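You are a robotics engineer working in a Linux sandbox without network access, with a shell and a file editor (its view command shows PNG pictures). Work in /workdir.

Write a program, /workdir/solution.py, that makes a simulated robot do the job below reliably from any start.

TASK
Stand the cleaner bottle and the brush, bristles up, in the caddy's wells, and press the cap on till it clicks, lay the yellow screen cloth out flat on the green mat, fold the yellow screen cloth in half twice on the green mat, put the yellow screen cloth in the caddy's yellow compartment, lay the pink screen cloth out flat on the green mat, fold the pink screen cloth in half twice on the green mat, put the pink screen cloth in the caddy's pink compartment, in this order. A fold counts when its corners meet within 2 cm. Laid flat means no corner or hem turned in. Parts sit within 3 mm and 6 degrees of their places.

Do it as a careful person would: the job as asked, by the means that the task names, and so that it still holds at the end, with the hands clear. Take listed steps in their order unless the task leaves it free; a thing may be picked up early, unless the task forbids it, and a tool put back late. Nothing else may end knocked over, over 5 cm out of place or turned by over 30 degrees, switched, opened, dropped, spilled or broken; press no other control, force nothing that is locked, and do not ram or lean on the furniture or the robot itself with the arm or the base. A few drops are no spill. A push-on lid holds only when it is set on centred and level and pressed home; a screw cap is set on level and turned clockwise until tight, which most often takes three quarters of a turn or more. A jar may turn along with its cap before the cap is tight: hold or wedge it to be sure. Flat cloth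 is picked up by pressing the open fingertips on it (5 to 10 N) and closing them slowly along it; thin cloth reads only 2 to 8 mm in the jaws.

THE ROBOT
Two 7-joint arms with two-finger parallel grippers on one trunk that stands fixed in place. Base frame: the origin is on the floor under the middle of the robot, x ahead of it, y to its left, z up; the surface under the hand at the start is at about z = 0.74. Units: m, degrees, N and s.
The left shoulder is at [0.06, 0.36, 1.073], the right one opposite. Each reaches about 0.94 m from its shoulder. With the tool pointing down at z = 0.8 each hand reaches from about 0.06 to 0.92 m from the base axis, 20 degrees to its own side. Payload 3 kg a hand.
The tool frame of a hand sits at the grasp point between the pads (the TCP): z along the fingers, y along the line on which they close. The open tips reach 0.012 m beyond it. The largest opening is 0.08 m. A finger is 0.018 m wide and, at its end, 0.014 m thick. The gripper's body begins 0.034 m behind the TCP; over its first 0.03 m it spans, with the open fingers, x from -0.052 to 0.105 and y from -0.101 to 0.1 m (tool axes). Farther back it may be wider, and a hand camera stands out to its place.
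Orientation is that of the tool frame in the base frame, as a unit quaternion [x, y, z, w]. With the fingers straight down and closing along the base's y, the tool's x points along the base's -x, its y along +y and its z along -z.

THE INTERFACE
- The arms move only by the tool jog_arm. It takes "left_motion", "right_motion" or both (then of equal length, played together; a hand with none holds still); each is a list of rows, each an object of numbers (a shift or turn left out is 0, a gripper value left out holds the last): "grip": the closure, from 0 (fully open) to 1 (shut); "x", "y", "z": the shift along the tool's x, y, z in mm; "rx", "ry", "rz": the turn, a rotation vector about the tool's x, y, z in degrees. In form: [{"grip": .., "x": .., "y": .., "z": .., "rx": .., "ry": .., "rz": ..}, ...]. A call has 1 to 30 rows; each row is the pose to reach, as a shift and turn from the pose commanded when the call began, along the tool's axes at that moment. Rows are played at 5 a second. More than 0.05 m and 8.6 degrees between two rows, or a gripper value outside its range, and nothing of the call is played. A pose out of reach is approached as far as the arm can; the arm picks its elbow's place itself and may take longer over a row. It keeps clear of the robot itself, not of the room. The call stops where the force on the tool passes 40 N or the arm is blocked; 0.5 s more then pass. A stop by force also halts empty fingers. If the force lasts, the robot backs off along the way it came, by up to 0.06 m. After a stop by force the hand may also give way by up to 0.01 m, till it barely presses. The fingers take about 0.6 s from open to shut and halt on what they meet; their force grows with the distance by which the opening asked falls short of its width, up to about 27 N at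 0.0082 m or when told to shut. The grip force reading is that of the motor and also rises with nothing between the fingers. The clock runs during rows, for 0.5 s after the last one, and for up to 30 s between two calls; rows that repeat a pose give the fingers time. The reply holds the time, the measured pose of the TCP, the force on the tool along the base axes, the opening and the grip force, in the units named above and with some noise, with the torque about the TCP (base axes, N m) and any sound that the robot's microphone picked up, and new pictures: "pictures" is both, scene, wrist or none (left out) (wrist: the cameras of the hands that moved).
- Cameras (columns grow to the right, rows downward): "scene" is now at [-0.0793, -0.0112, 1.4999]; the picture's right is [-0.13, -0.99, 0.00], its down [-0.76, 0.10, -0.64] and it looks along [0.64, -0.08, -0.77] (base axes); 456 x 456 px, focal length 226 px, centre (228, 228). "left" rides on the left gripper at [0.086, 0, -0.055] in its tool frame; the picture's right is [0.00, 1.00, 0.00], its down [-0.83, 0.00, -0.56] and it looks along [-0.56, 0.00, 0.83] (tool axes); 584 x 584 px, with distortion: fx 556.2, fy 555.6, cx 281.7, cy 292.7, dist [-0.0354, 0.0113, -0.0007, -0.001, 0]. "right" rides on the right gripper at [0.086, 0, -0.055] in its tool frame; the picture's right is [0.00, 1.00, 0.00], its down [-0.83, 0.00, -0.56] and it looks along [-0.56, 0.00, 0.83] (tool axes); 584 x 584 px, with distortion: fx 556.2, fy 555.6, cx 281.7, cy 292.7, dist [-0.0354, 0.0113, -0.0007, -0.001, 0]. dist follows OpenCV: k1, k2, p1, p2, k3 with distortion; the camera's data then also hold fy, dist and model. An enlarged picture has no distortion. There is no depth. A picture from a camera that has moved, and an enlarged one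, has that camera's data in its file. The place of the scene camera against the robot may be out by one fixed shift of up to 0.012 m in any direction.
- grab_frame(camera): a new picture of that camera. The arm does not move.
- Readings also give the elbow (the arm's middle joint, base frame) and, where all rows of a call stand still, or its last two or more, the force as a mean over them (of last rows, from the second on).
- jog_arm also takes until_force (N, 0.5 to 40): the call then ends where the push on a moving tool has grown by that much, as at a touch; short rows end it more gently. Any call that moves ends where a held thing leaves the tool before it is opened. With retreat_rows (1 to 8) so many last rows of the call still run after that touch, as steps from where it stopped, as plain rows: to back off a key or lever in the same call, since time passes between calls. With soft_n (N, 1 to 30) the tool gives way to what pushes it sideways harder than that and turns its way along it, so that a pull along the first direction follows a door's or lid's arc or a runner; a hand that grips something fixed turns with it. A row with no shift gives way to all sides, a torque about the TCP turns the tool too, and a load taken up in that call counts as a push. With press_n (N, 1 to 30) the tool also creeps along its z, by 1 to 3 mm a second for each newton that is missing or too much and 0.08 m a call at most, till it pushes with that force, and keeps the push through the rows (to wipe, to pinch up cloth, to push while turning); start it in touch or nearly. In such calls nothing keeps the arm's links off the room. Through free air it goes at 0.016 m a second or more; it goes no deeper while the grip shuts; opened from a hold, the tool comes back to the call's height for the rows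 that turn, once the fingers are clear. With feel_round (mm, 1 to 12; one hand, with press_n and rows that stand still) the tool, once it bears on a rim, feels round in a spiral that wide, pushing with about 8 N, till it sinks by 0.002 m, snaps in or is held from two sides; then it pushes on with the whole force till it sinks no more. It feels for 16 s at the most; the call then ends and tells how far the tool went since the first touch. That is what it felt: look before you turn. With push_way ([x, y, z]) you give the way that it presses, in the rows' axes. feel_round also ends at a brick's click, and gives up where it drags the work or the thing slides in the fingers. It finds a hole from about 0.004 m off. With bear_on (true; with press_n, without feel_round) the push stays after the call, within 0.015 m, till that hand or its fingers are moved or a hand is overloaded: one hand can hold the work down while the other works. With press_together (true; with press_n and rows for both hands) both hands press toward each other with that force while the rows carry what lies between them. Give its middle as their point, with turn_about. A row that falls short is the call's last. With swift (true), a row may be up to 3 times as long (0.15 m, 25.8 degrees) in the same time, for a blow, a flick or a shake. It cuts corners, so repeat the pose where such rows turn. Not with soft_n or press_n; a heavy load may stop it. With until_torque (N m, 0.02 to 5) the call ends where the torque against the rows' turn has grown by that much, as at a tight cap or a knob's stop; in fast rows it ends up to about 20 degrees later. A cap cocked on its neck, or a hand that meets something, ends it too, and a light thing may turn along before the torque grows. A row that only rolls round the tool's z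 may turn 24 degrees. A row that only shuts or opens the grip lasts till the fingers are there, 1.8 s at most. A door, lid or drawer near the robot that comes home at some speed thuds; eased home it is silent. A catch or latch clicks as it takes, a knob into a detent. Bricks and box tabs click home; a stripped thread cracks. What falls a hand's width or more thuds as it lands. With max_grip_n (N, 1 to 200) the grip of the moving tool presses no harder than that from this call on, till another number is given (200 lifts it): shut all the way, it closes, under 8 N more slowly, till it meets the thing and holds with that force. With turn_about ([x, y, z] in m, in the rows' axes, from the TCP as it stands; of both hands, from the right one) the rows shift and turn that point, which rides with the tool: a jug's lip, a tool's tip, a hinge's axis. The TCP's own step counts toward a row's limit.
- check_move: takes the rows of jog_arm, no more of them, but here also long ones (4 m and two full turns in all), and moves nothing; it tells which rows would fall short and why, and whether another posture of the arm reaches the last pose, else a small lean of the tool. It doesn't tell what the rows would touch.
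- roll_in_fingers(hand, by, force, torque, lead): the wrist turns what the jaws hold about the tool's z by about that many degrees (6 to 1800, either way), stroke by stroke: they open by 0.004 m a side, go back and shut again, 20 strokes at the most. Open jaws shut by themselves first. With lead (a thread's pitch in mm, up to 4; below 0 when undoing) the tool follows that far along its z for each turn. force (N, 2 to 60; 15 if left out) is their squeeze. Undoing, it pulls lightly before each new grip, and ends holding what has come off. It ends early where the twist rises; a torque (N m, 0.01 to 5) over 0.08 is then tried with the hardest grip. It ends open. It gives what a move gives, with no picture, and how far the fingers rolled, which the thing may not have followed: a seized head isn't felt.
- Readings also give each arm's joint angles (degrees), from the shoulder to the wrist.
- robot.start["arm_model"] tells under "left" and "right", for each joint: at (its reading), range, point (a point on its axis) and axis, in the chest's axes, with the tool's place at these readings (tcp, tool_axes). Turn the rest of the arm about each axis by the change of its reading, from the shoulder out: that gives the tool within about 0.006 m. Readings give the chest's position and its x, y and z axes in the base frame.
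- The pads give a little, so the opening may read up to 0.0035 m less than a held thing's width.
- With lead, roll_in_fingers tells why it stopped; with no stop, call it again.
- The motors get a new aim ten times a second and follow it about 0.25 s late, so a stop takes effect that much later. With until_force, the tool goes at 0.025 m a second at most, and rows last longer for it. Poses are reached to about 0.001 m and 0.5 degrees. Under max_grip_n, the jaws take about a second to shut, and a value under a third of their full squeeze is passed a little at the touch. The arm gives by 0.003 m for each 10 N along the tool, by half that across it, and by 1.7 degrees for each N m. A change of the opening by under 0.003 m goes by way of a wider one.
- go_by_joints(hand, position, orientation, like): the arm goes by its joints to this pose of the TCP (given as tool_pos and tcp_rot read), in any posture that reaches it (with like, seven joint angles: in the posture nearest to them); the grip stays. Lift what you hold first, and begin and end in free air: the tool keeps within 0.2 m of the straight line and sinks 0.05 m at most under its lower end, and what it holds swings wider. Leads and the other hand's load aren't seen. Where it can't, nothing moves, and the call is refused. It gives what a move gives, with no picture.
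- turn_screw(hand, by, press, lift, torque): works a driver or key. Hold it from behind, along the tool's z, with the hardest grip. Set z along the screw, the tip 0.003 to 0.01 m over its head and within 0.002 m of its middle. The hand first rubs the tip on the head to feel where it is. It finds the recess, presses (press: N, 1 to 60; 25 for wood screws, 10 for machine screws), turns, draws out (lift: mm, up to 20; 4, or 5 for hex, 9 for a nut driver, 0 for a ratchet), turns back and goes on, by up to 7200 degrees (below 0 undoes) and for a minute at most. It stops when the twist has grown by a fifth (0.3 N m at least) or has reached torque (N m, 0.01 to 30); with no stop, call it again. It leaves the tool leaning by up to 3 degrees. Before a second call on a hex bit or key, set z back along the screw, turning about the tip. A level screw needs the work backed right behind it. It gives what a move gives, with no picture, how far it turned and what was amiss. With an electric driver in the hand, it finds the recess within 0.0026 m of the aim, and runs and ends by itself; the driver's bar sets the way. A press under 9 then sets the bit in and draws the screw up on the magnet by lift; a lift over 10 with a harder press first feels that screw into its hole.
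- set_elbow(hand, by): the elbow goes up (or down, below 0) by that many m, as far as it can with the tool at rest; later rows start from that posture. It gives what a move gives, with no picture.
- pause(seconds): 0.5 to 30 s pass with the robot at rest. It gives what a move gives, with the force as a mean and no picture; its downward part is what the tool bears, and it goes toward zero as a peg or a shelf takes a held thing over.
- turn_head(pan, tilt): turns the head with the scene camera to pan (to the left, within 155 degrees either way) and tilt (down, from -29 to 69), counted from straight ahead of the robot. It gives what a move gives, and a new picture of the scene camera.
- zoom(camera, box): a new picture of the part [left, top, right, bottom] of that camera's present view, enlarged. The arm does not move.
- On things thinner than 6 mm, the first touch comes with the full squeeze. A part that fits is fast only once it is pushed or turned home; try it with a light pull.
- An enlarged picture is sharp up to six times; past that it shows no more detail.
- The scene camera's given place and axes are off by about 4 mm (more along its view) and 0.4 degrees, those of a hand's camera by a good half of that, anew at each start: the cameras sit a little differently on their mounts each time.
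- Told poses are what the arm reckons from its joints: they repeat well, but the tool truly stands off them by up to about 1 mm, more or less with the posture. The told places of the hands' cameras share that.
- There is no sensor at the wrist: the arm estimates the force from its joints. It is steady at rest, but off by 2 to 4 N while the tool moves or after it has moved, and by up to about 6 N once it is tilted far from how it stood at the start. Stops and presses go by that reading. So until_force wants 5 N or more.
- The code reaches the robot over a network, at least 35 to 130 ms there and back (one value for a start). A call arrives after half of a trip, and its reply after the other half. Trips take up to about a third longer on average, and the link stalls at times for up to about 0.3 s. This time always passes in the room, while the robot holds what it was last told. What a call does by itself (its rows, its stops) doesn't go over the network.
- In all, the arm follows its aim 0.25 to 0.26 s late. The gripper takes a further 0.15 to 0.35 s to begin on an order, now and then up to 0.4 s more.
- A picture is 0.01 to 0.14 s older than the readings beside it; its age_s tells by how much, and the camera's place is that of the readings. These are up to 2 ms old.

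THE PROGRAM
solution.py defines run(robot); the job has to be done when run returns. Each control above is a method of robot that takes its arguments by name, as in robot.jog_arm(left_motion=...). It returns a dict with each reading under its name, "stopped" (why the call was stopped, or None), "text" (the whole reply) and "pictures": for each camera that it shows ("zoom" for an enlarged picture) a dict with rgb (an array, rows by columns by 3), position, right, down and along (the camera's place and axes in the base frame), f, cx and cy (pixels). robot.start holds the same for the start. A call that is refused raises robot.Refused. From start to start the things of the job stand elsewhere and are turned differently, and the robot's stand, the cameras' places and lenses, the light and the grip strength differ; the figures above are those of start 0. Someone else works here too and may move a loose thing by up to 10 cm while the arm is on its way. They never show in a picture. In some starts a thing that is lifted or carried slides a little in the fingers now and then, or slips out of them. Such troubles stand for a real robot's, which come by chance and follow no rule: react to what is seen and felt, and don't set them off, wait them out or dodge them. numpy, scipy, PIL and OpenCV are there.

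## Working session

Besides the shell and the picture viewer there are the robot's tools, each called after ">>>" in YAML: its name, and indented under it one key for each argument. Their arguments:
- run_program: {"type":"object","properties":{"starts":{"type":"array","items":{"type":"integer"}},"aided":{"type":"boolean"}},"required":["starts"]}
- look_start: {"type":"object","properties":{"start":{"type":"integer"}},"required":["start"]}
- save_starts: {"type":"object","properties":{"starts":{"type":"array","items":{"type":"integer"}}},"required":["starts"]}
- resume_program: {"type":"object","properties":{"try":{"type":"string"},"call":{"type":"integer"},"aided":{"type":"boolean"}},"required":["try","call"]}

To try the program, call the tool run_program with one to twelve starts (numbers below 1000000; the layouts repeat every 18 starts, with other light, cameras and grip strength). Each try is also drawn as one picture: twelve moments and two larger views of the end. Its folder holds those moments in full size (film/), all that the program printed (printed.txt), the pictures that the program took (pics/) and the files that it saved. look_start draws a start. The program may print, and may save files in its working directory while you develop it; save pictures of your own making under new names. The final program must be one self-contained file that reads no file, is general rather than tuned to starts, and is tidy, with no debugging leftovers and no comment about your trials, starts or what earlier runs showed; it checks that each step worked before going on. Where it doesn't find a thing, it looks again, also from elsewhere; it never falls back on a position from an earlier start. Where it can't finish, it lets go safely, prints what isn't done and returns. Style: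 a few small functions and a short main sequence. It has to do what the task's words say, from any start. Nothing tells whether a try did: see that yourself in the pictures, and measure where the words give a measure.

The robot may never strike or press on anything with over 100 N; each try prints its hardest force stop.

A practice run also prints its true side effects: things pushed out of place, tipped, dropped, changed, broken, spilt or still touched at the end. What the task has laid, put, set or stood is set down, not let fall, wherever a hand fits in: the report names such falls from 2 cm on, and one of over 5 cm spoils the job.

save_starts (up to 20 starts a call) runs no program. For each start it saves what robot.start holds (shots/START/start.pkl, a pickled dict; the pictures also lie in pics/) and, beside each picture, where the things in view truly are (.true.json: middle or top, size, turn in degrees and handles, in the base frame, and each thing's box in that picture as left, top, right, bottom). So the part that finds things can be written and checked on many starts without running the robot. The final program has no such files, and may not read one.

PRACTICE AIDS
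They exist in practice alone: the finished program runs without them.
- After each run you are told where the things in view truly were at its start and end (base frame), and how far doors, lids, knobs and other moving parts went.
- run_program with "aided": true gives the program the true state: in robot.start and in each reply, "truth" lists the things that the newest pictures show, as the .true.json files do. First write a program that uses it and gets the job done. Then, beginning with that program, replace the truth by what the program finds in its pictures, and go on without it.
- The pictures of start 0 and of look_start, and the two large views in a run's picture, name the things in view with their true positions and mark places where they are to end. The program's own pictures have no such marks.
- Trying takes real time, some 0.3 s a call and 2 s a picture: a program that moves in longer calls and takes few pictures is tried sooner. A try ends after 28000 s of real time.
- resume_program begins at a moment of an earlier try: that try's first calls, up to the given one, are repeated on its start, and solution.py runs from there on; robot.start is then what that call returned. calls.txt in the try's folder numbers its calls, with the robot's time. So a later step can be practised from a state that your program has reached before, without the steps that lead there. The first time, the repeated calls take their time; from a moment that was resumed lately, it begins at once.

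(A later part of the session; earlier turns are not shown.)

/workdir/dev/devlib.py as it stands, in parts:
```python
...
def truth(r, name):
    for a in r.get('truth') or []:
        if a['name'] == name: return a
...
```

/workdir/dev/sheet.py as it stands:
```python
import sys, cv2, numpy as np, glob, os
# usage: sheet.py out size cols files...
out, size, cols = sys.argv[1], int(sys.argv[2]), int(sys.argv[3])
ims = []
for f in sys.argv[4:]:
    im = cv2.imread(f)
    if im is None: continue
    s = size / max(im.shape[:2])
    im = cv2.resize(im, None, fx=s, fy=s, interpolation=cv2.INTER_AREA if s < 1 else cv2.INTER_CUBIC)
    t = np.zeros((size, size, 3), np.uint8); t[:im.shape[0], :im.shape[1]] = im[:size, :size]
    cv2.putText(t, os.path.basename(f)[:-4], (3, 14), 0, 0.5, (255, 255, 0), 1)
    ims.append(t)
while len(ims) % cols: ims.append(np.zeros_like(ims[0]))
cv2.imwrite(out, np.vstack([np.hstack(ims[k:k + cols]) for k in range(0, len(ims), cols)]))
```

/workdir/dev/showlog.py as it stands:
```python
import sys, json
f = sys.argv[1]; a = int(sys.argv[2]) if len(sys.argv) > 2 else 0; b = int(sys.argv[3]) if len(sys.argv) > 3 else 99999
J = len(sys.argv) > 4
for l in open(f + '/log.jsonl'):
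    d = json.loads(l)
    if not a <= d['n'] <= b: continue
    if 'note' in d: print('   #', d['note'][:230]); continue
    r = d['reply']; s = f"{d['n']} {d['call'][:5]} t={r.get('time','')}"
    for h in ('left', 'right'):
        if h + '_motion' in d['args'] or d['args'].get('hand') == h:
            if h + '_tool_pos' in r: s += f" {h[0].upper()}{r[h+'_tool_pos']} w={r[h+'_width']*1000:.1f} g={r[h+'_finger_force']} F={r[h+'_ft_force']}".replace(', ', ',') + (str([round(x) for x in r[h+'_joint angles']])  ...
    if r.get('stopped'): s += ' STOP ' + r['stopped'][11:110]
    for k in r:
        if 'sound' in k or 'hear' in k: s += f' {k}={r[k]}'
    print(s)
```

```bash
cd /workdir; R=runs/020_start4; ls $R/pics | grep png | tr '\n' ' '; python3 dev/showlog.py $R | cut -c1-150;  python3 dev/sheet.py view/a.png 584 3 $(ls $R/pics/*right.png | tail -4) $(ls $R/pics/*left.png | tail -2); cat $R/truth.json | head -c 1500
```

```text
000_left.png 000_right.png 000_scene.png 001_left.png 001_right.png 002_left.png 002_right.png 004_left.png 004_right.png 005_left.png 005_right.png 005_scene.png 006_right.png 007_right.png 009_right.png 1 jog_a t=4.4 L[0.4573,0.1198,0.9858] w=79.9 g=0.1 F=[0.5,1.6,1.2] R[0.6356,-0.0294,0.9853] w=79.9 g=0.1 F=[0.6,-0.3,1.1]
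2 jog_a t=6.5 L[0.5475,0.1979,1.1418] w=79.9 g=0.0 F=[0.2,0.2,0.7] R[0.5464,-0.1063,1.1434] w=79.9 g=0.1 F=[0.5,0.4,-0.6]
3 jog_a t=8.7 L[0.637,0.1195,0.9852] w=79.9 g=0.0 F=[-1.5,0.3,0.2] R[0.4576,-0.0296,0.9852] w=79.9 g=0.1 F=[0.9,0.7,1.0]
4 jog_a t=11.0 L[0.5069,0.2928,1.1489] w=79.9 g=0.0 F=[0.7,0.2,-1.1] R[0.6382,-0.287,1.1497] w=79.9 g=0.1 F=[0.3,0.7,0.6]
5 jog_a t=12.9 R[0.638,-0.3588,0.909] w=79.9 g=0.0 F=[1.7,0.1,1.3]
6 jog_a t=16.1 R[0.4711,-0.3187,0.9849] w=79.9 g=0.0 F=[2.0,0.3,1.1]
7 jog_a t=19.2 R[0.5477,-0.2972,0.8996] w=79.9 g=0.1 F=[-0.5,-0.3,1.0]
[{"name": "cleaning caddy", "centre": [0.638, -0.298, 0.758], "size": [0.255, 0.39, 0.036], "yaw": -96.0, "tilt": 0, "foot_top_z": [0.74, 0.776]}, {"name": "screen cleaner bottle", "centre": [0.588, -0.292, 0.803], "size": [0.036, 0.036, 0.118], "yaw": -96.0, "tilt": 0, "foot_top_z": [0.744, 0.862]}, {"name": "dusting brush", "centre": [0.694, -0.244, 0.791], "size": [0.029, 0.029, 0.094], "yaw": -96.0, "tilt": 0, "foot_top_z": [0.744, 0.838]}, {"name": "bottle cap", "centre": [0.501, -0.217, 0.76], "size": [0.027, 0.027, 0.033], "yaw": 84.0, "tilt": 0, "foot_top_z": [0.744, 0.777]}, {"name": "yellow screen cloth", "centre": [0.489, 0.308, 0.758], "corners": [[0.422, 0.342, 0.745], [0.446, 0.229, 0.765], [0.598, 0.317, 0.741], [0.544, 0.408, 0.756]], "top_z": 0.8, "own_corners": [[0.429, 0.238, 0.741], [0.477, 0.314, 0.741], [0.534, 0.408, 0.741], [0.571, 0.335, 0.753]], "lies_open": 0.21}, {"name": "green mat", "top": [0.607, -0.125, 0.74], "size": [1.17, 0.5], "yaw": -90.0}, {"name": "caddy's yellow compartment", "top": [0.545, -0.26, 0.744], "size": [0.192, 0.188], "yaw": -96.0}, {"name": "pink screen cloth", "centre": [0.725, 0.304, 0.761], "corners": [[0.634, 0.255, 0.741], [0.799, 0.228, 0.767], [0.784,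 0.384, 0.764], [0.682, 0.403, 0.769]], "top_z": 0.797, "own_corners": [[0.634, 0.255, 0.741], [0.67, 0.363, 0.742], [0.682, 0.403, 0.769], [0.799, 0.228, 0.767]], "lies_open": 0.27}, {"name": "caddy's pink compartment", "top": [0.737, -0.282, 0.744], "size": [0.192, 0.18
```

View /workdir/view/a.png

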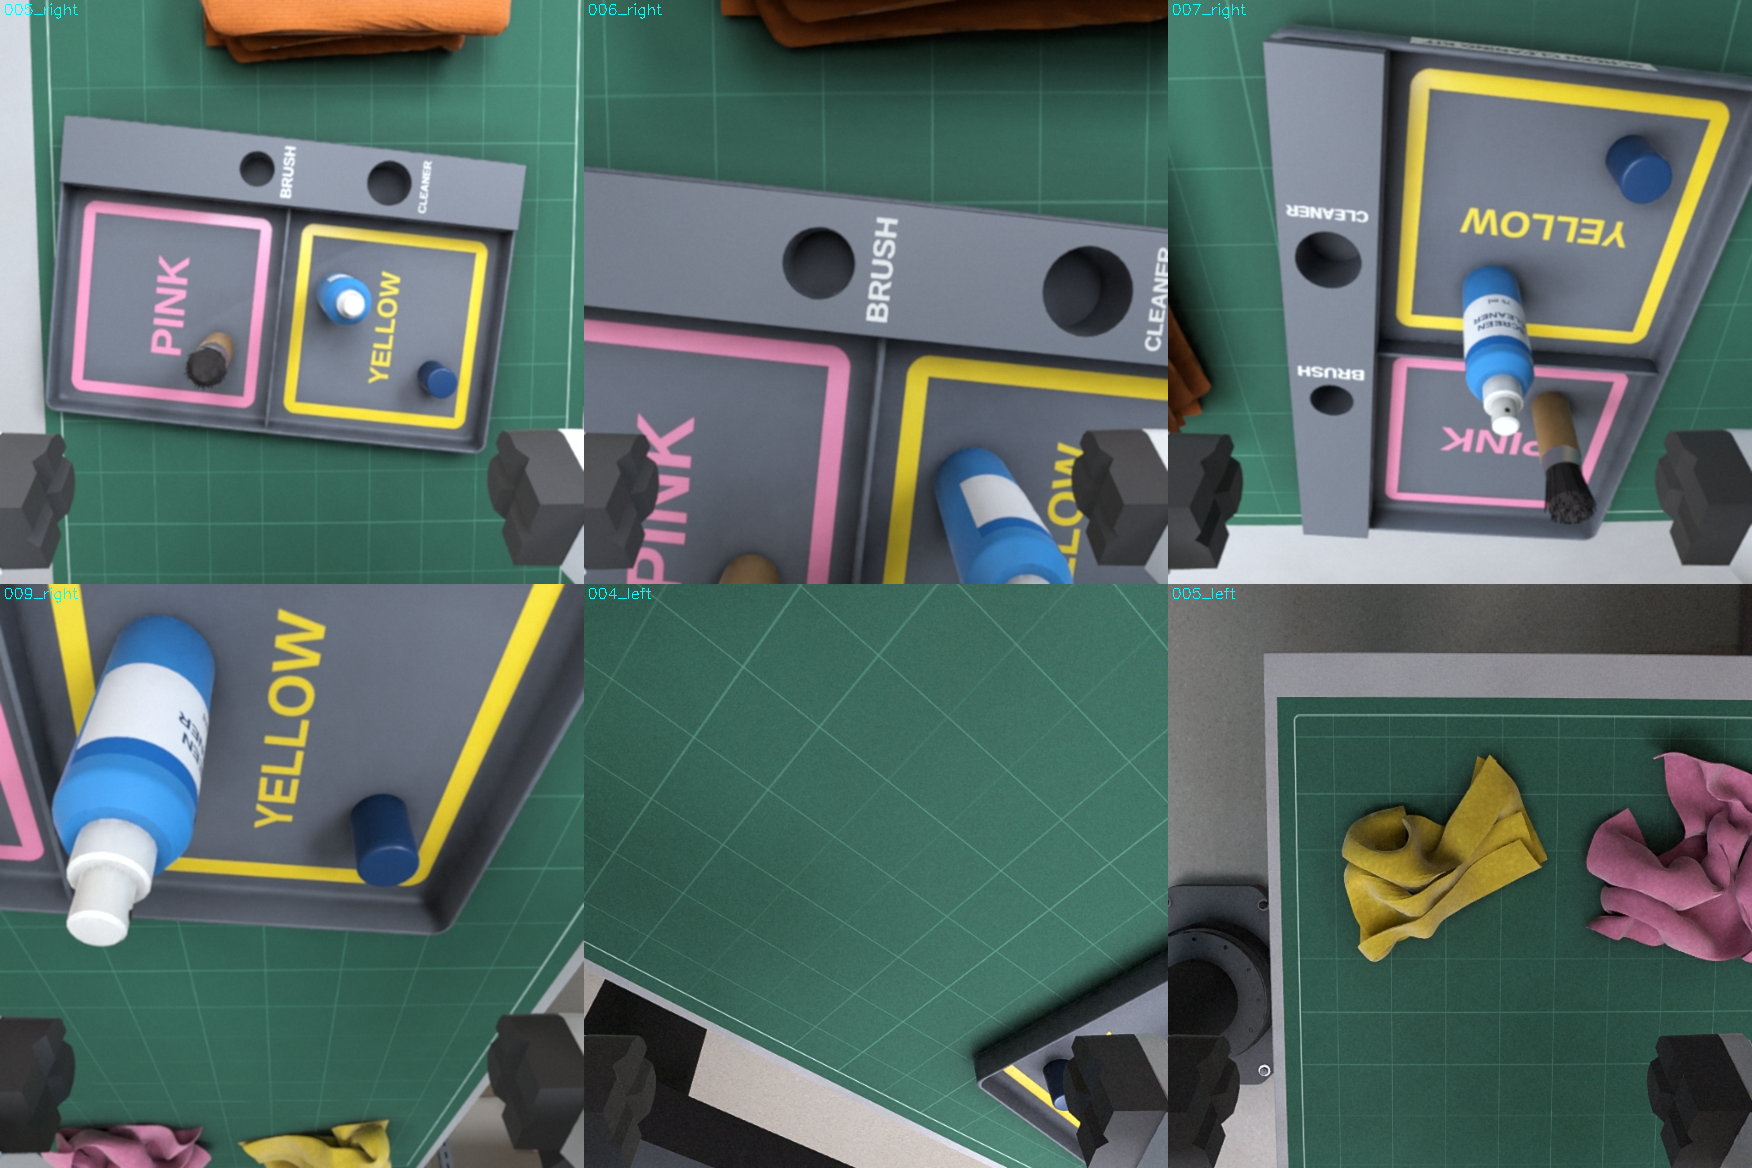

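```bash
cd /workdir; ls; ls dev runs | head -120; cat dev/core.py; cat dev/logger.py; cat dev/mk.sh
```

```text
__pycache__
dev
pics
runs
shots
solution.py
start0
view
dev:
blank.png
core.py
devlib.py
e1.py
e2.py
e3.py
e4.py
e5.py
e6.py
e7.py
e8.py
e9.py
grid.sh
lib0.py
logger.py
mk.sh
prim0.py
sheet.py
showlog.py
vis0.py

runs:
002_start4
003_start1
003_start13
003_start4
003_start6
004_start4
005_start1
005_start2
005_start3
005_start4
006_start1
006_start11
006_start12
006_start2
006_start3
006_start4
006_start6
006_start9
007_start1
007_start10
007_start11
007_start2
007_start3
007_start6
008_start6
009_start6
010_start6
011_start6
012_start6
013_start6
014_start6
015_start6
016_start0
016_start12
016_start17
016_start5
016_start7
017_start6
018_start6
019_start6
020_start15
020_start4
020_start7
import numpy as np
import cv2
from scipy.ndimage import gaussian_filter1d
from scipy.spatial.transform import Rotation as Rot

TABLE = 0.74
TOUCH = TABLE + 0.0125      # TCP height at which the fingertips meet the mat
SIDE = {'left': 1, 'right': -1}
KEEP = float('nan')


def unit(v):
    return v / (np.linalg.norm(v, axis=-1, keepdims=True) + 1e-12)


def cross(a, b):
    return a[..., 0] * b[..., 1] - a[..., 1] * b[..., 0]


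def perp(v):
    return np.array([-v[1], v[0]])


def heading(v):
    return np.degrees(np.arctan2(v[1], v[0]))


def towards(angle):
    return np.array([np.cos(np.radians(angle)), np.sin(np.radians(angle))])


def wrap(angle, middle=0.0, period=360.0):
    return (angle - middle + period / 2) % period - period / 2 + middle


def dist(a, b):
    return float(np.linalg.norm(np.asarray(a)[:2] - np.asarray(b)[:2]))


def attitude(yaw, pitch=0.0, roll=0.0):
    """Fingers down, the hand camera looking towards yaw; pitch leans the hand over to the camera's side."""
    return Rot.from_euler('ZYX', [yaw, -pitch, roll], degrees=True) * Rot.from_quat([0, 1, 0, 0])


def closure(opening):
    return float(np.clip(1 - opening / 0.08, 0, 1))


class Arms:
    """Moves the hands through poses (x, y, z, yaw, pitch, roll) in the base frame."""

    def __init__(self, robot):
        self.robot, self.state = robot, robot.start

    def jog(self, **call):
        self.state = self.robot.jog_arm(**call)
        return self.state

    def pose(self, hand):
        turn = Rot.from_quat(self.state[hand + '_tcp_rot']) * Rot.from_quat([0, 1, 0, 0]).inv()
        yaw, pitch, roll = turn.as_euler('ZYX', degrees=True)
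        return np.array([*self.state[hand + '_tool_pos'], wrap(yaw, -80 * SIDE[hand]), -pitch, roll])

    def width(self, hand):
        return self.state[hand + '_width']

    def rows(self, hand, path, grip):
        origin, back = np.array(self.state[hand + '_tool_pos']), Rot.from_quat(self.state[hand + '_tcp_rot']).inv()
        rows = []
        for q in path:
            step = (*back.apply(q[:3] - origin) * 1000, *(back * attitude(*q[3:])).as_rotvec(degrees=True))
            rows.append(dict(zip(('x', 'y', 'z', 'rx', 'ry', 'rz'), map(float, step))))
            if grip is not None:
                rows[-1]['grip'] = grip
        return rows

    def move(self, goals, speed=0.23, smooth=1, opening=None, **options):
        """goals: hand -> waypoints, KEEP or a missing value holding the last. smooth averages rows against swinging."""
        ways = {}
        for hand, points in goals.items():
            way = [self.pose(hand)]
            for point in points:
                q = np.r_[point, [KEEP] * (6 - len(point))]
                way.append(np.where(np.isnan(q), way[-1], q))
            ways[hand] = np.array(way)
        steps = [np.diff(way, axis=0) for way in ways.values()]
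        seconds = np.max([np.maximum(np.linalg.norm(d[:, :3], axis=1) / speed, np.linalg.norm(d[:, 3:], axis=1) / 38)
                          for d in steps], axis=0)
        knots = np.r_[0, np.cumsum(seconds + 1e-6)]
        times = np.linspace(0, knots[-1], int(np.ceil(knots[-1] / 0.2)) + 1)[1:]
        paths = {}
        for hand, way in ways.items():
            path = np.array([np.interp(times, knots, column) for column in way.T]).T
            path = np.vstack([way[:1]] * (smooth - 1) + [path] + [way[-1:]] * (smooth - 1))
            paths[hand] = np.array([path[i:i + smooth].mean(axis=0) for i in range(len(path) - smooth + 1)])
        count = len(times) + smooth - 1
        grip = None if opening is None else closure(opening)
        pictures = options.pop('pictures', None)
        for first in range(0, count, 30):
            if pictures and first + 30 >= count:
                options['pictures'] = pictures
            reply = self.jog(**{hand + '_motion': self.rows(hand, path[first:first + 30], grip)
                                for hand, path in paths.items()}, **options)
            if reply['stopped']:
                break
        return reply

import json as _json, time as _time
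class Logged:
    """Development wrapper: writes every call and reply to log.jsonl."""
    def __init__(self, robot):
        self._r = robot; self.start = robot.start; self.Refused = robot.Refused
        self._f = open('log.jsonl', 'w'); self._n = 0; self.last_truth = robot.start.get('truth')
    def note(self, *a):
        self._f.write(_json.dumps({'note': ' '.join(str(x) for x in a), 'n': self._n}) + '\n'); self._f.flush()
    def __getattr__(self, name):
        fn = getattr(self._r, name)
        def call(**kw):
            r = fn(**kw)
            self._n += 1
            if r.get('truth'): self.last_truth = r['truth']
            d = {k: v for k, v in r.items() if k not in ('pictures', 'truth', 'arm_model')}
            if r.get('truth'): d['truth'] = [t for t in r['truth'] if 'shirt' not in t['name']]
            a = {k: (v if not k.endswith('_motion') else [len(v), v[-1]]) for k, v in kw.items()}
            self._f.write(_json.dumps({'n': self._n, 'call': name, 'args': a, 'reply': d, 'pics': list(r.get('pictures') or {})}, default=lambda o: np.asarray(o).tolist()) + '\n'); self._f.flush()
            return r
        return call

def layout(robot):
    L = {0: [0.689, -0.432], 1: [0.597, -0.235], 2: [0.675, -0.334], 3: [0.591, -0.241], 4: [0.638, -0.298], 5: [0.726, -0.244], 6: [0.636, -0.284], 7: [0.521, -0.233], 8: [0.7, -0.334], 9: [0.605, -0.295], 10: [0.677, -0.184], 11: [0.591, -0.297], 12: [0.635, -0.235], 13: [0.727, -0.235], 14: [0.576, -0.256], 15: [0.693, -0.237], 16: [0.58, -0.187], 17: [0.58, -0.352]}
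    c = [a for a in robot.start['truth'] if a['name'] == 'cleaning caddy'][0]['centre'][:2]
    return min(L, key=lambda i: abs(L[i][0] - c[0]) + abs(L[i][1] - c[1]))
#!/bin/bash
cd /workdir/dev; cat core.py logger.py vis0.py devlib.py "$@" | sed 's/z=Z0, res/z=TABLE, res/' > ../solution.py; python3 -m py_compile ../solution.py; date
```

```bash
cd /workdir; cat dev/vis0.py; cat dev/devlib.py; cat dev/e9.py
```

```text
RES = 0.001
def ortho(pic, box, z=Z0, res=RES):
    """Top view of box (x0, x1, y0, y1) at height z; rows run along x, columns along y."""
    xs, ys = np.arange(box[0], box[1], res), np.arange(box[2], box[3], res)
    X, Y = np.meshgrid(xs[::8].tolist() + [xs[::8][-1] + 8 * res], ys[::8].tolist() + [ys[::8][-1] + 8 * res], indexing='ij')
    uv = project(pic, np.c_[X.ravel(), Y.ravel(), np.full(X.size, z)]).reshape(*X.shape, 2).astype(np.float32) - 0.5
    uv = cv2.warpAffine(uv, np.array([[1 / 8, 0, 0], [0, 1 / 8, 0]]), (len(ys), len(xs)), flags=cv2.INTER_LINEAR | cv2.WARP_INVERSE_MAP, borderMode=cv2.BORDER_REPLICATE)
    return cv2.remap(pic['rgb'], uv, None, cv2.INTER_LINEAR)

def colour_mask(rgb, name):
    f = cv2.GaussianBlur(rgb.astype(np.float32), (0, 0), 1.0) + 1
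    r, g, b = f[..., 0], f[..., 1], f[..., 2]
    rg, rb, bg = (r - g) / (r + g), (r - b) / (r + b), (b - g) / (b + g)
    if name == 'yellow':
        m = (rg > -0.06) & (rb > 0.16) & (bg < -0.11) & (r > 25)
    else:
        m = (rg > 0.09) & (bg > -0.04) & (r > 25)
    return m.astype(np.uint8)

def outline(mask, box, res=RES):
    mask = cv2.morphologyEx(mask, cv2.MORPH_CLOSE, np.ones((3, 3), np.uint8))
    cs, _ = cv2.findContours(mask, cv2.RETR_EXTERNAL, cv2.CHAIN_APPROX_NONE)
    if not cs: return None
    c = max(cs, key=cv2.contourArea)[:, 0, ::-1] * res + [box[0], box[2]]
    if cv2.contourArea(c.astype(np.float32), True) < 0: c = c[::-1]
    from scipy.ndimage import gaussian_filter1d
    c = gaussian_filter1d(c, 1.5, axis=0, mode='wrap')
    s = np.r_[0, np.cumsum(np.linalg.norm(np.diff(np.r_[c, c[:1]], axis=0), axis=1))]
    t = np.arange(0, s[-1], 0.002)
    return np.c_[np.interp(t, s, np.r_[c[:, 0], c[0, 0]]), np.interp(t, s, np.r_[c[:, 1], c[0, 1]])]

def unit(v): return v / (np.linalg.norm(v, axis=-1, keepdims=True) + 1e-12)
def cross(a, b): return a[..., 0] * b[..., 1] - a[..., 1] * b[..., 0]

def tips(c):
    n = len(c)
    def turn(k):
        a, b = c - np.roll(c, k, 0), np.roll(c, -k, 0) - c
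        return np.degrees(np.arctan2(cross(a, b), (a * b).sum(1)))
    t = (turn(4) + turn(8) + turn(12)) / 3
    out = []
    for i in range(n):
        if t[i] > 28 and t[i] >= t[np.arange(i - 7, i + 8) % n].max():
            runs, dirs = [], []
            for s in (-1, 1):
                k = 8
                while k < 160:
                    seg = c[(i + s * np.arange(3, k + 5)) % n]
                    if np.abs(cross(unit(seg[-1] - seg[0]), seg - seg[0])).max() > 0.0025 + 0.00004 * k: break
                    k += 4
                runs.append(k * 0.002)
                dirs.append(unit(c[(i + s * min(k, 25)) % n] - c[(i + s * 2) % n]))
            ang = np.degrees(np.arccos(np.clip(dirs[0] @ dirs[1], -1, 1)))
            score = np.exp(-((ang - 90) / 20) ** 2) * min(1, min(runs) / 0.08) ** 0.7 * min(1, turn(3)[i] / 60)
            out.append(dict(p=c[i], d=unit(dirs[0] + dirs[1]), ang=ang, runs=runs, score=score, i=i))
    return out

def project(pic, pts):
    pts = np.atleast_2d(pts) - pic['position']
    c = pts @ np.array([pic['right'], pic['down'], pic['along']]).T
    x, y = c[:, 0] / c[:, 2], c[:, 1] / c[:, 2]
    if pic.get('dist') is not None:
        k1, k2, p1, p2, k3 = pic['dist']
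        r2 = x * x + y * y
        k = 1 + r2 * (k1 + r2 * (k2 + r2 * k3))
        x, y = x * k + 2 * p1 * x * y + p2 * (r2 + 2 * x * x), y * k + p1 * (r2 + 2 * y * y) + 2 * p2 * x * y
    return np.c_[pic['f'] * x + pic['cx'], pic.get('fy', pic['f']) * y + pic['cy']]

def truth(r, name):
    for a in r.get('truth') or []:
        if a['name'] == name: return a
Z0 = TABLE
def own(r, name):
    a = truth(r, name + ' screen cloth')
    return np.array(a['own_corners']), a['lies_open']

def top_pose(c, yaw, height=0.47, pitch=-8):
    R = attitude(yaw, pitch)
    along = R.apply([-0.56, 0, 0.83])
    cam = np.array([c[0], c[1], TABLE]) - along * height / -along[2]
    return [*(cam - R.apply([0.086, 0, -0.055])), yaw, pitch, 0]

def dev_look(arms, c, name, tag, height=0.47):
    r = arms.move({h: [top_pose(c, -90 * SIDE[h], height)] for h in SIDE}, opening=0.08, pictures='wrist')
    box = (c[0] - 0.22, c[0] + 0.22, c[1] - 0.22, c[1] + 0.22)
    K, op = own(r, name)
    arms.robot.note(tag, K.tolist(), op)
    ims = []
    for h in SIDE:
        im = np.ascontiguousarray(ortho(r['pictures'][h], box)[..., ::-1])
        for k in K: cv2.circle(im, (int((k[1] - box[2]) / RES), int((k[0] - box[0]) / RES)), 4, (0, 0, 255), 1)
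        cv2.putText(im, f'{op}', (5, 40), 0, 0.6, (255, 255, 255), 1)
        ims.append(im)
    cv2.imwrite(tag + '.png', ims[0]); cv2.imwrite(tag + 'r.png', ims[1])
    return K, op

def dev_pinch(arms, spots, opening=0.044, press=7, close=8, settle=4, z=TOUCH + 0.004, pictures=None, **kw):
    arms.move({h: [[*q[:2], TOUCH + 0.07, *q[2:]], [*q[:2], z]] for h, q in spots.items()}, opening=opening)
    gs = [closure(opening)] * settle + list(np.linspace(closure(opening), 1, close + 1)[1:]) + [1, 1, 1]
    rows = [{'grip': float(g), 'x': 0.2 * (i % 2)} for i, g in enumerate(gs)]
    if pictures: kw['pictures'] = pictures
    return arms.jog(**{h + '_motion': rows for h in spots}, press_n=press, **kw)

def press_rows(arms, hand, opens, shift):
    """opens: opening per row; shift: xy shift reached as the opening goes from its first to its last value (one row later)."""
    q0 = arms.pose(hand)
    part = (np.array(opens) - opens[0]) / (opens[-1] - opens[0])
    part = np.r_[0, part[:-1]]
    path = [np.r_[q0[:2] + t * np.asarray(shift), q0[2:]] for t in part]
    if not np.any(shift):
        for i, q in enumerate(path): q[3] += 0.6 * ((len(path) - 1 - i) % 2)
    rows = arms.rows(hand, path, None)
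    for i, (row, o) in enumerate(zip(rows, opens)):
        row['grip'] = closure(o)
    return rows

def pinch(arms, spots, opening, shifts=None, press=7, close=6, settle=4, z=TOUCH + 0.004, **kw):
    arms.move({h: [[*q[:2], TOUCH + 0.06, *q[2:]], [*q[:2], z]] for h, q in spots.items()}, opening=opening)
    opens = [opening] * settle + list(np.linspace(opening, 0, close + 1)[1:]) + [0, 0]
    return arms.jog(**{h + '_motion': press_rows(arms, h, opens, shifts[h] if shifts else (0, 0)) for h in spots}, press_n=press, **kw)

def spread_open(arms, shifts, opening, press=4, steps=4, **kw):
    opens = [0] * 3 + list(np.linspace(0, opening, steps + 1)[1:]) + [opening] * 2
    return arms.jog(**{h + '_motion': press_rows(arms, h, opens, shifts[h]) for h in shifts}, press_n=press, **kw)

def quad(ring):
    """Corners, counter-clockwise, of the four straight sides that fit an outline."""
    box = cv2.boxPoints(cv2.minAreaRect(ring.astype(np.float32))).astype(float)
    if cross(box[1] - box[0], box[2] - box[1]) < 0:
        box = box[::-1]
    lines = []
    for a, b in zip(box, np.roll(box, -1, axis=0)):
        along, length = unit(b - a), dist(a, b)
        t, depth = (ring - a) @ along / length, cross(along, ring - a)
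        near = ring[(t > 0.1) & (t < 0.9) & (depth < 0.05)]
        lines.append(cv2.fitLine(near.astype(np.float32) * 1000, cv2.DIST_L1, 0, 0.01, 0.001).ravel())
    return np.array([(p[2:] + p[:2] * cross(q[2:] - p[2:], q[:2]) / cross(p[:2], q[:2])) / 1000
                     for p, q in zip(np.roll(lines, 1, axis=0), lines)])

def dev_quad(arms, c, name, tag):
    K, op = dev_look(arms, c, name, tag)
    box = (c[0] - 0.22, c[0] + 0.22, c[1] - 0.22, c[1] + 0.22)
    Q = [quad(outline(colour_mask(ortho(arms.state['pictures'][h], box, TABLE + 0.002), name), box)) for h in SIDE]
    Q[1] = np.array([Q[1][np.argmin(np.linalg.norm(Q[1] - q, axis=1))] for q in Q[0]])
    print(tag, K.tolist(), op, 'sides', np.linalg.norm(np.diff(np.r_[Q[0], Q[0][:1]], axis=0), axis=1).round(3))
    return (Q[0] + Q[1]) / 2

def pair(mid, angle, gap, z, pitch=0):
    u = towards(angle - 90)
    return {h: (*(np.asarray(mid) - SIDE[h] * u * gap / 2), z, angle - 90 * SIDE[h], pitch) for h in SIDE}
def pairs(*ps):
    return {h: [p[h] for p in ps] for h in SIDE}

def fold(arms, L, R, angle, spine, d, pitch, op, inset=0.016, pics=None):
    a0 = wrap(heading(R - L) + 90); gap = dist(L, R) - 2 * inset; c = (L + R) / 2
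    sp = {h: [q[0], q[1], q[3], q[4]] for h, q in pair(c, a0, gap + 0.007 * (pitch > 0), 0, pitch).items()}
    gap += 0.007 * (pitch > 0)
    r = pinch(arms, sp, op, press=8, close=8, z=TOUCH + 0.007, pictures=pics or 'none', max_grip_n=200)
    w0 = r['left_width'], r['right_width']
    r = arms.move(pairs(pair(c, a0, gap, 0.90, pitch)), speed=0.12, smooth=3, opening=0, max_grip_n=20, pictures=pics or 'none')
    print('w', w0, r['left_width'], r['right_width'])
    end = spine - d * op * 0.4
    arms.move(pairs(*[pair(end - d * back, angle, gap, z, pitch) for back, z in ((0.21, 0.90), (0.16, 0.86), (0.03, 0.775), (0, TOUCH + 0.007))]), speed=0.1, smooth=4, pictures=pics or 'none')
    arms.move({h: [arms.pose(h)] for h in SIDE}, opening=0.07, pictures=pics or 'none')
    arms.move(pairs(pair(end, angle, gap, 0.84, pitch)))
def run(robot):
    robot = Logged(robot)
    arms = Arms(robot)
    mx, my = truth(robot.start, 'green mat')['top'][:2]
    c = np.array([mx - 0.06, my + 0.17])
    for th, h, pitch in ((50, 0.30, 0), (0, 0.47, -8), (-50, 0.30, 0)):
        arms.move({k: [top_pose(c, th - 90 * SIDE[k], h, pitch)] for k in SIDE}, opening=0.08, pictures='wrist')
    cad = np.array(truth(robot.start, 'cleaning caddy')['centre'][:2])
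    arms.move({'left': [top_pose((mx - 0.1, my + 0.43), -90, 0.5, -30)], 'right': [top_pose(cad, 90, 0.5, -30)]}, pictures='both')
    arms.move({'right': [top_pose(cad + (0, -0.09), 90, 0.26, -30)]}, pictures='wrist')
    arms.move({'right': [top_pose(cad + (-0.05, -0.02), 0, 0.30, 0)]}, pictures='wrist')
    arms.move({'right': [(cad[0] - 0.09, cad[1] + 0.0, 0.90, 90, 15)]}, pictures='wrist')
    json_dump = _json.dump(robot.start['truth'], open('truth.json', 'w'))
```

View /workdir/start0/pics/000_scene.png

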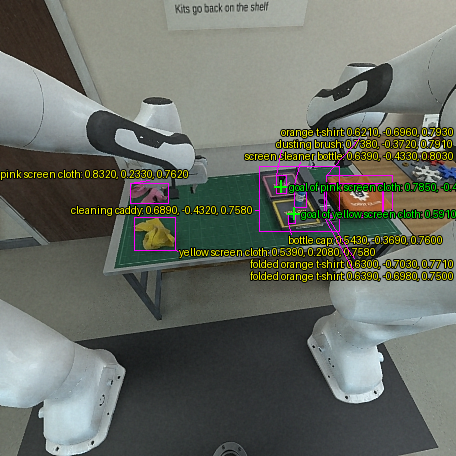

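```bash
cd /workdir; ls runs/020_start4/pics; python3 dev/sheet.py view/a.png 500 3 runs/020_start4/pics/00{5,6,7,8,9}_right.png runs/020_start4/pics/005_left.png 2>&1 | tail -1; python3 -c "
import json
for t in json.load(open('runs/020_start4/truth.json')): print(t)
"
```

```text
000_left.json
000_left.png
000_right.json
000_right.png
000_scene.json
000_scene.png
001_left.json
001_left.png
001_right.json
001_right.png
002_left.json
002_left.png
002_right.json
002_right.png
004_left.json
004_left.png
004_right.json
004_right.png
005_left.json
005_left.png
005_right.json
005_right.png
005_scene.json
005_scene.png
006_right.json
006_right.png
007_right.json
007_right.png
009_right.json
009_right.png
[ WARN:0@0.054] global loadsave.cpp:275 findDecoder imread_('runs/020_start4/pics/008_right.png'): can't open/read file: check file path/integrity
{'name': 'cleaning caddy', 'centre': [0.638, -0.298, 0.758], 'size': [0.255, 0.39, 0.036], 'yaw': -96.0, 'tilt': 0, 'foot_top_z': [0.74, 0.776]}
{'name': 'screen cleaner bottle', 'centre': [0.588, -0.292, 0.803], 'size': [0.036, 0.036, 0.118], 'yaw': -96.0, 'tilt': 0, 'foot_top_z': [0.744, 0.862]}
{'name': 'dusting brush', 'centre': [0.694, -0.244, 0.791], 'size': [0.029, 0.029, 0.094], 'yaw': -96.0, 'tilt': 0, 'foot_top_z': [0.744, 0.838]}
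{'name': 'bottle cap', 'centre': [0.501, -0.217, 0.76], 'size': [0.027, 0.027, 0.033], 'yaw': 84.0, 'tilt': 0, 'foot_top_z': [0.744, 0.777]}
{'name': 'yellow screen cloth', 'centre': [0.489, 0.308, 0.758], 'corners': [[0.422, 0.342, 0.745], [0.446, 0.229, 0.765], [0.598, 0.317, 0.741], [0.544, 0.408, 0.756]], 'top_z': 0.8, 'own_corners': [[0.429, 0.238, 0.741], [0.477, 0.314, 0.741], [0.534, 0.408, 0.741], [0.571, 0.335, 0.753]], 'lies_open': 0.21}
{'name': 'green mat', 'top': [0.607, -0.125, 0.74], 'size': [1.17, 0.5], 'yaw': -90.0}
{'name': "caddy's yellow compartment", 'top': [0.545, -0.26, 0.744], 'size': [0.192, 0.188], 'yaw': -96.0}
{'name': 'pink screen cloth', 'centre': [0.725, 0.304, 0.761], 'corners': [[0.634, 0.255, 0.741], [0.799, 0.228, 0.767], [0.784, 0.384, 0.764], [0.682, 0.403, 0.769]], 'top_z': 0.797, 'own_corners': [[0.634, 0.255, 0.741], [0.67, 0.363, 0.742], [0.682, 0.403, 0.769], [0.799, 0.228, 0.767]], 'lies_open': 0.27}
{'name': "caddy's pink compartment", 'top': [0.737, -0.282, 0.744], 'size': [0.192, 0.188], 'yaw': -96.0}
```

```bash
cd /workdir; python3 dev/sheet.py view/a.png 584 2 runs/020_start4/pics/00{5,6,7,9}_right.png
```

```text
(no output)
```

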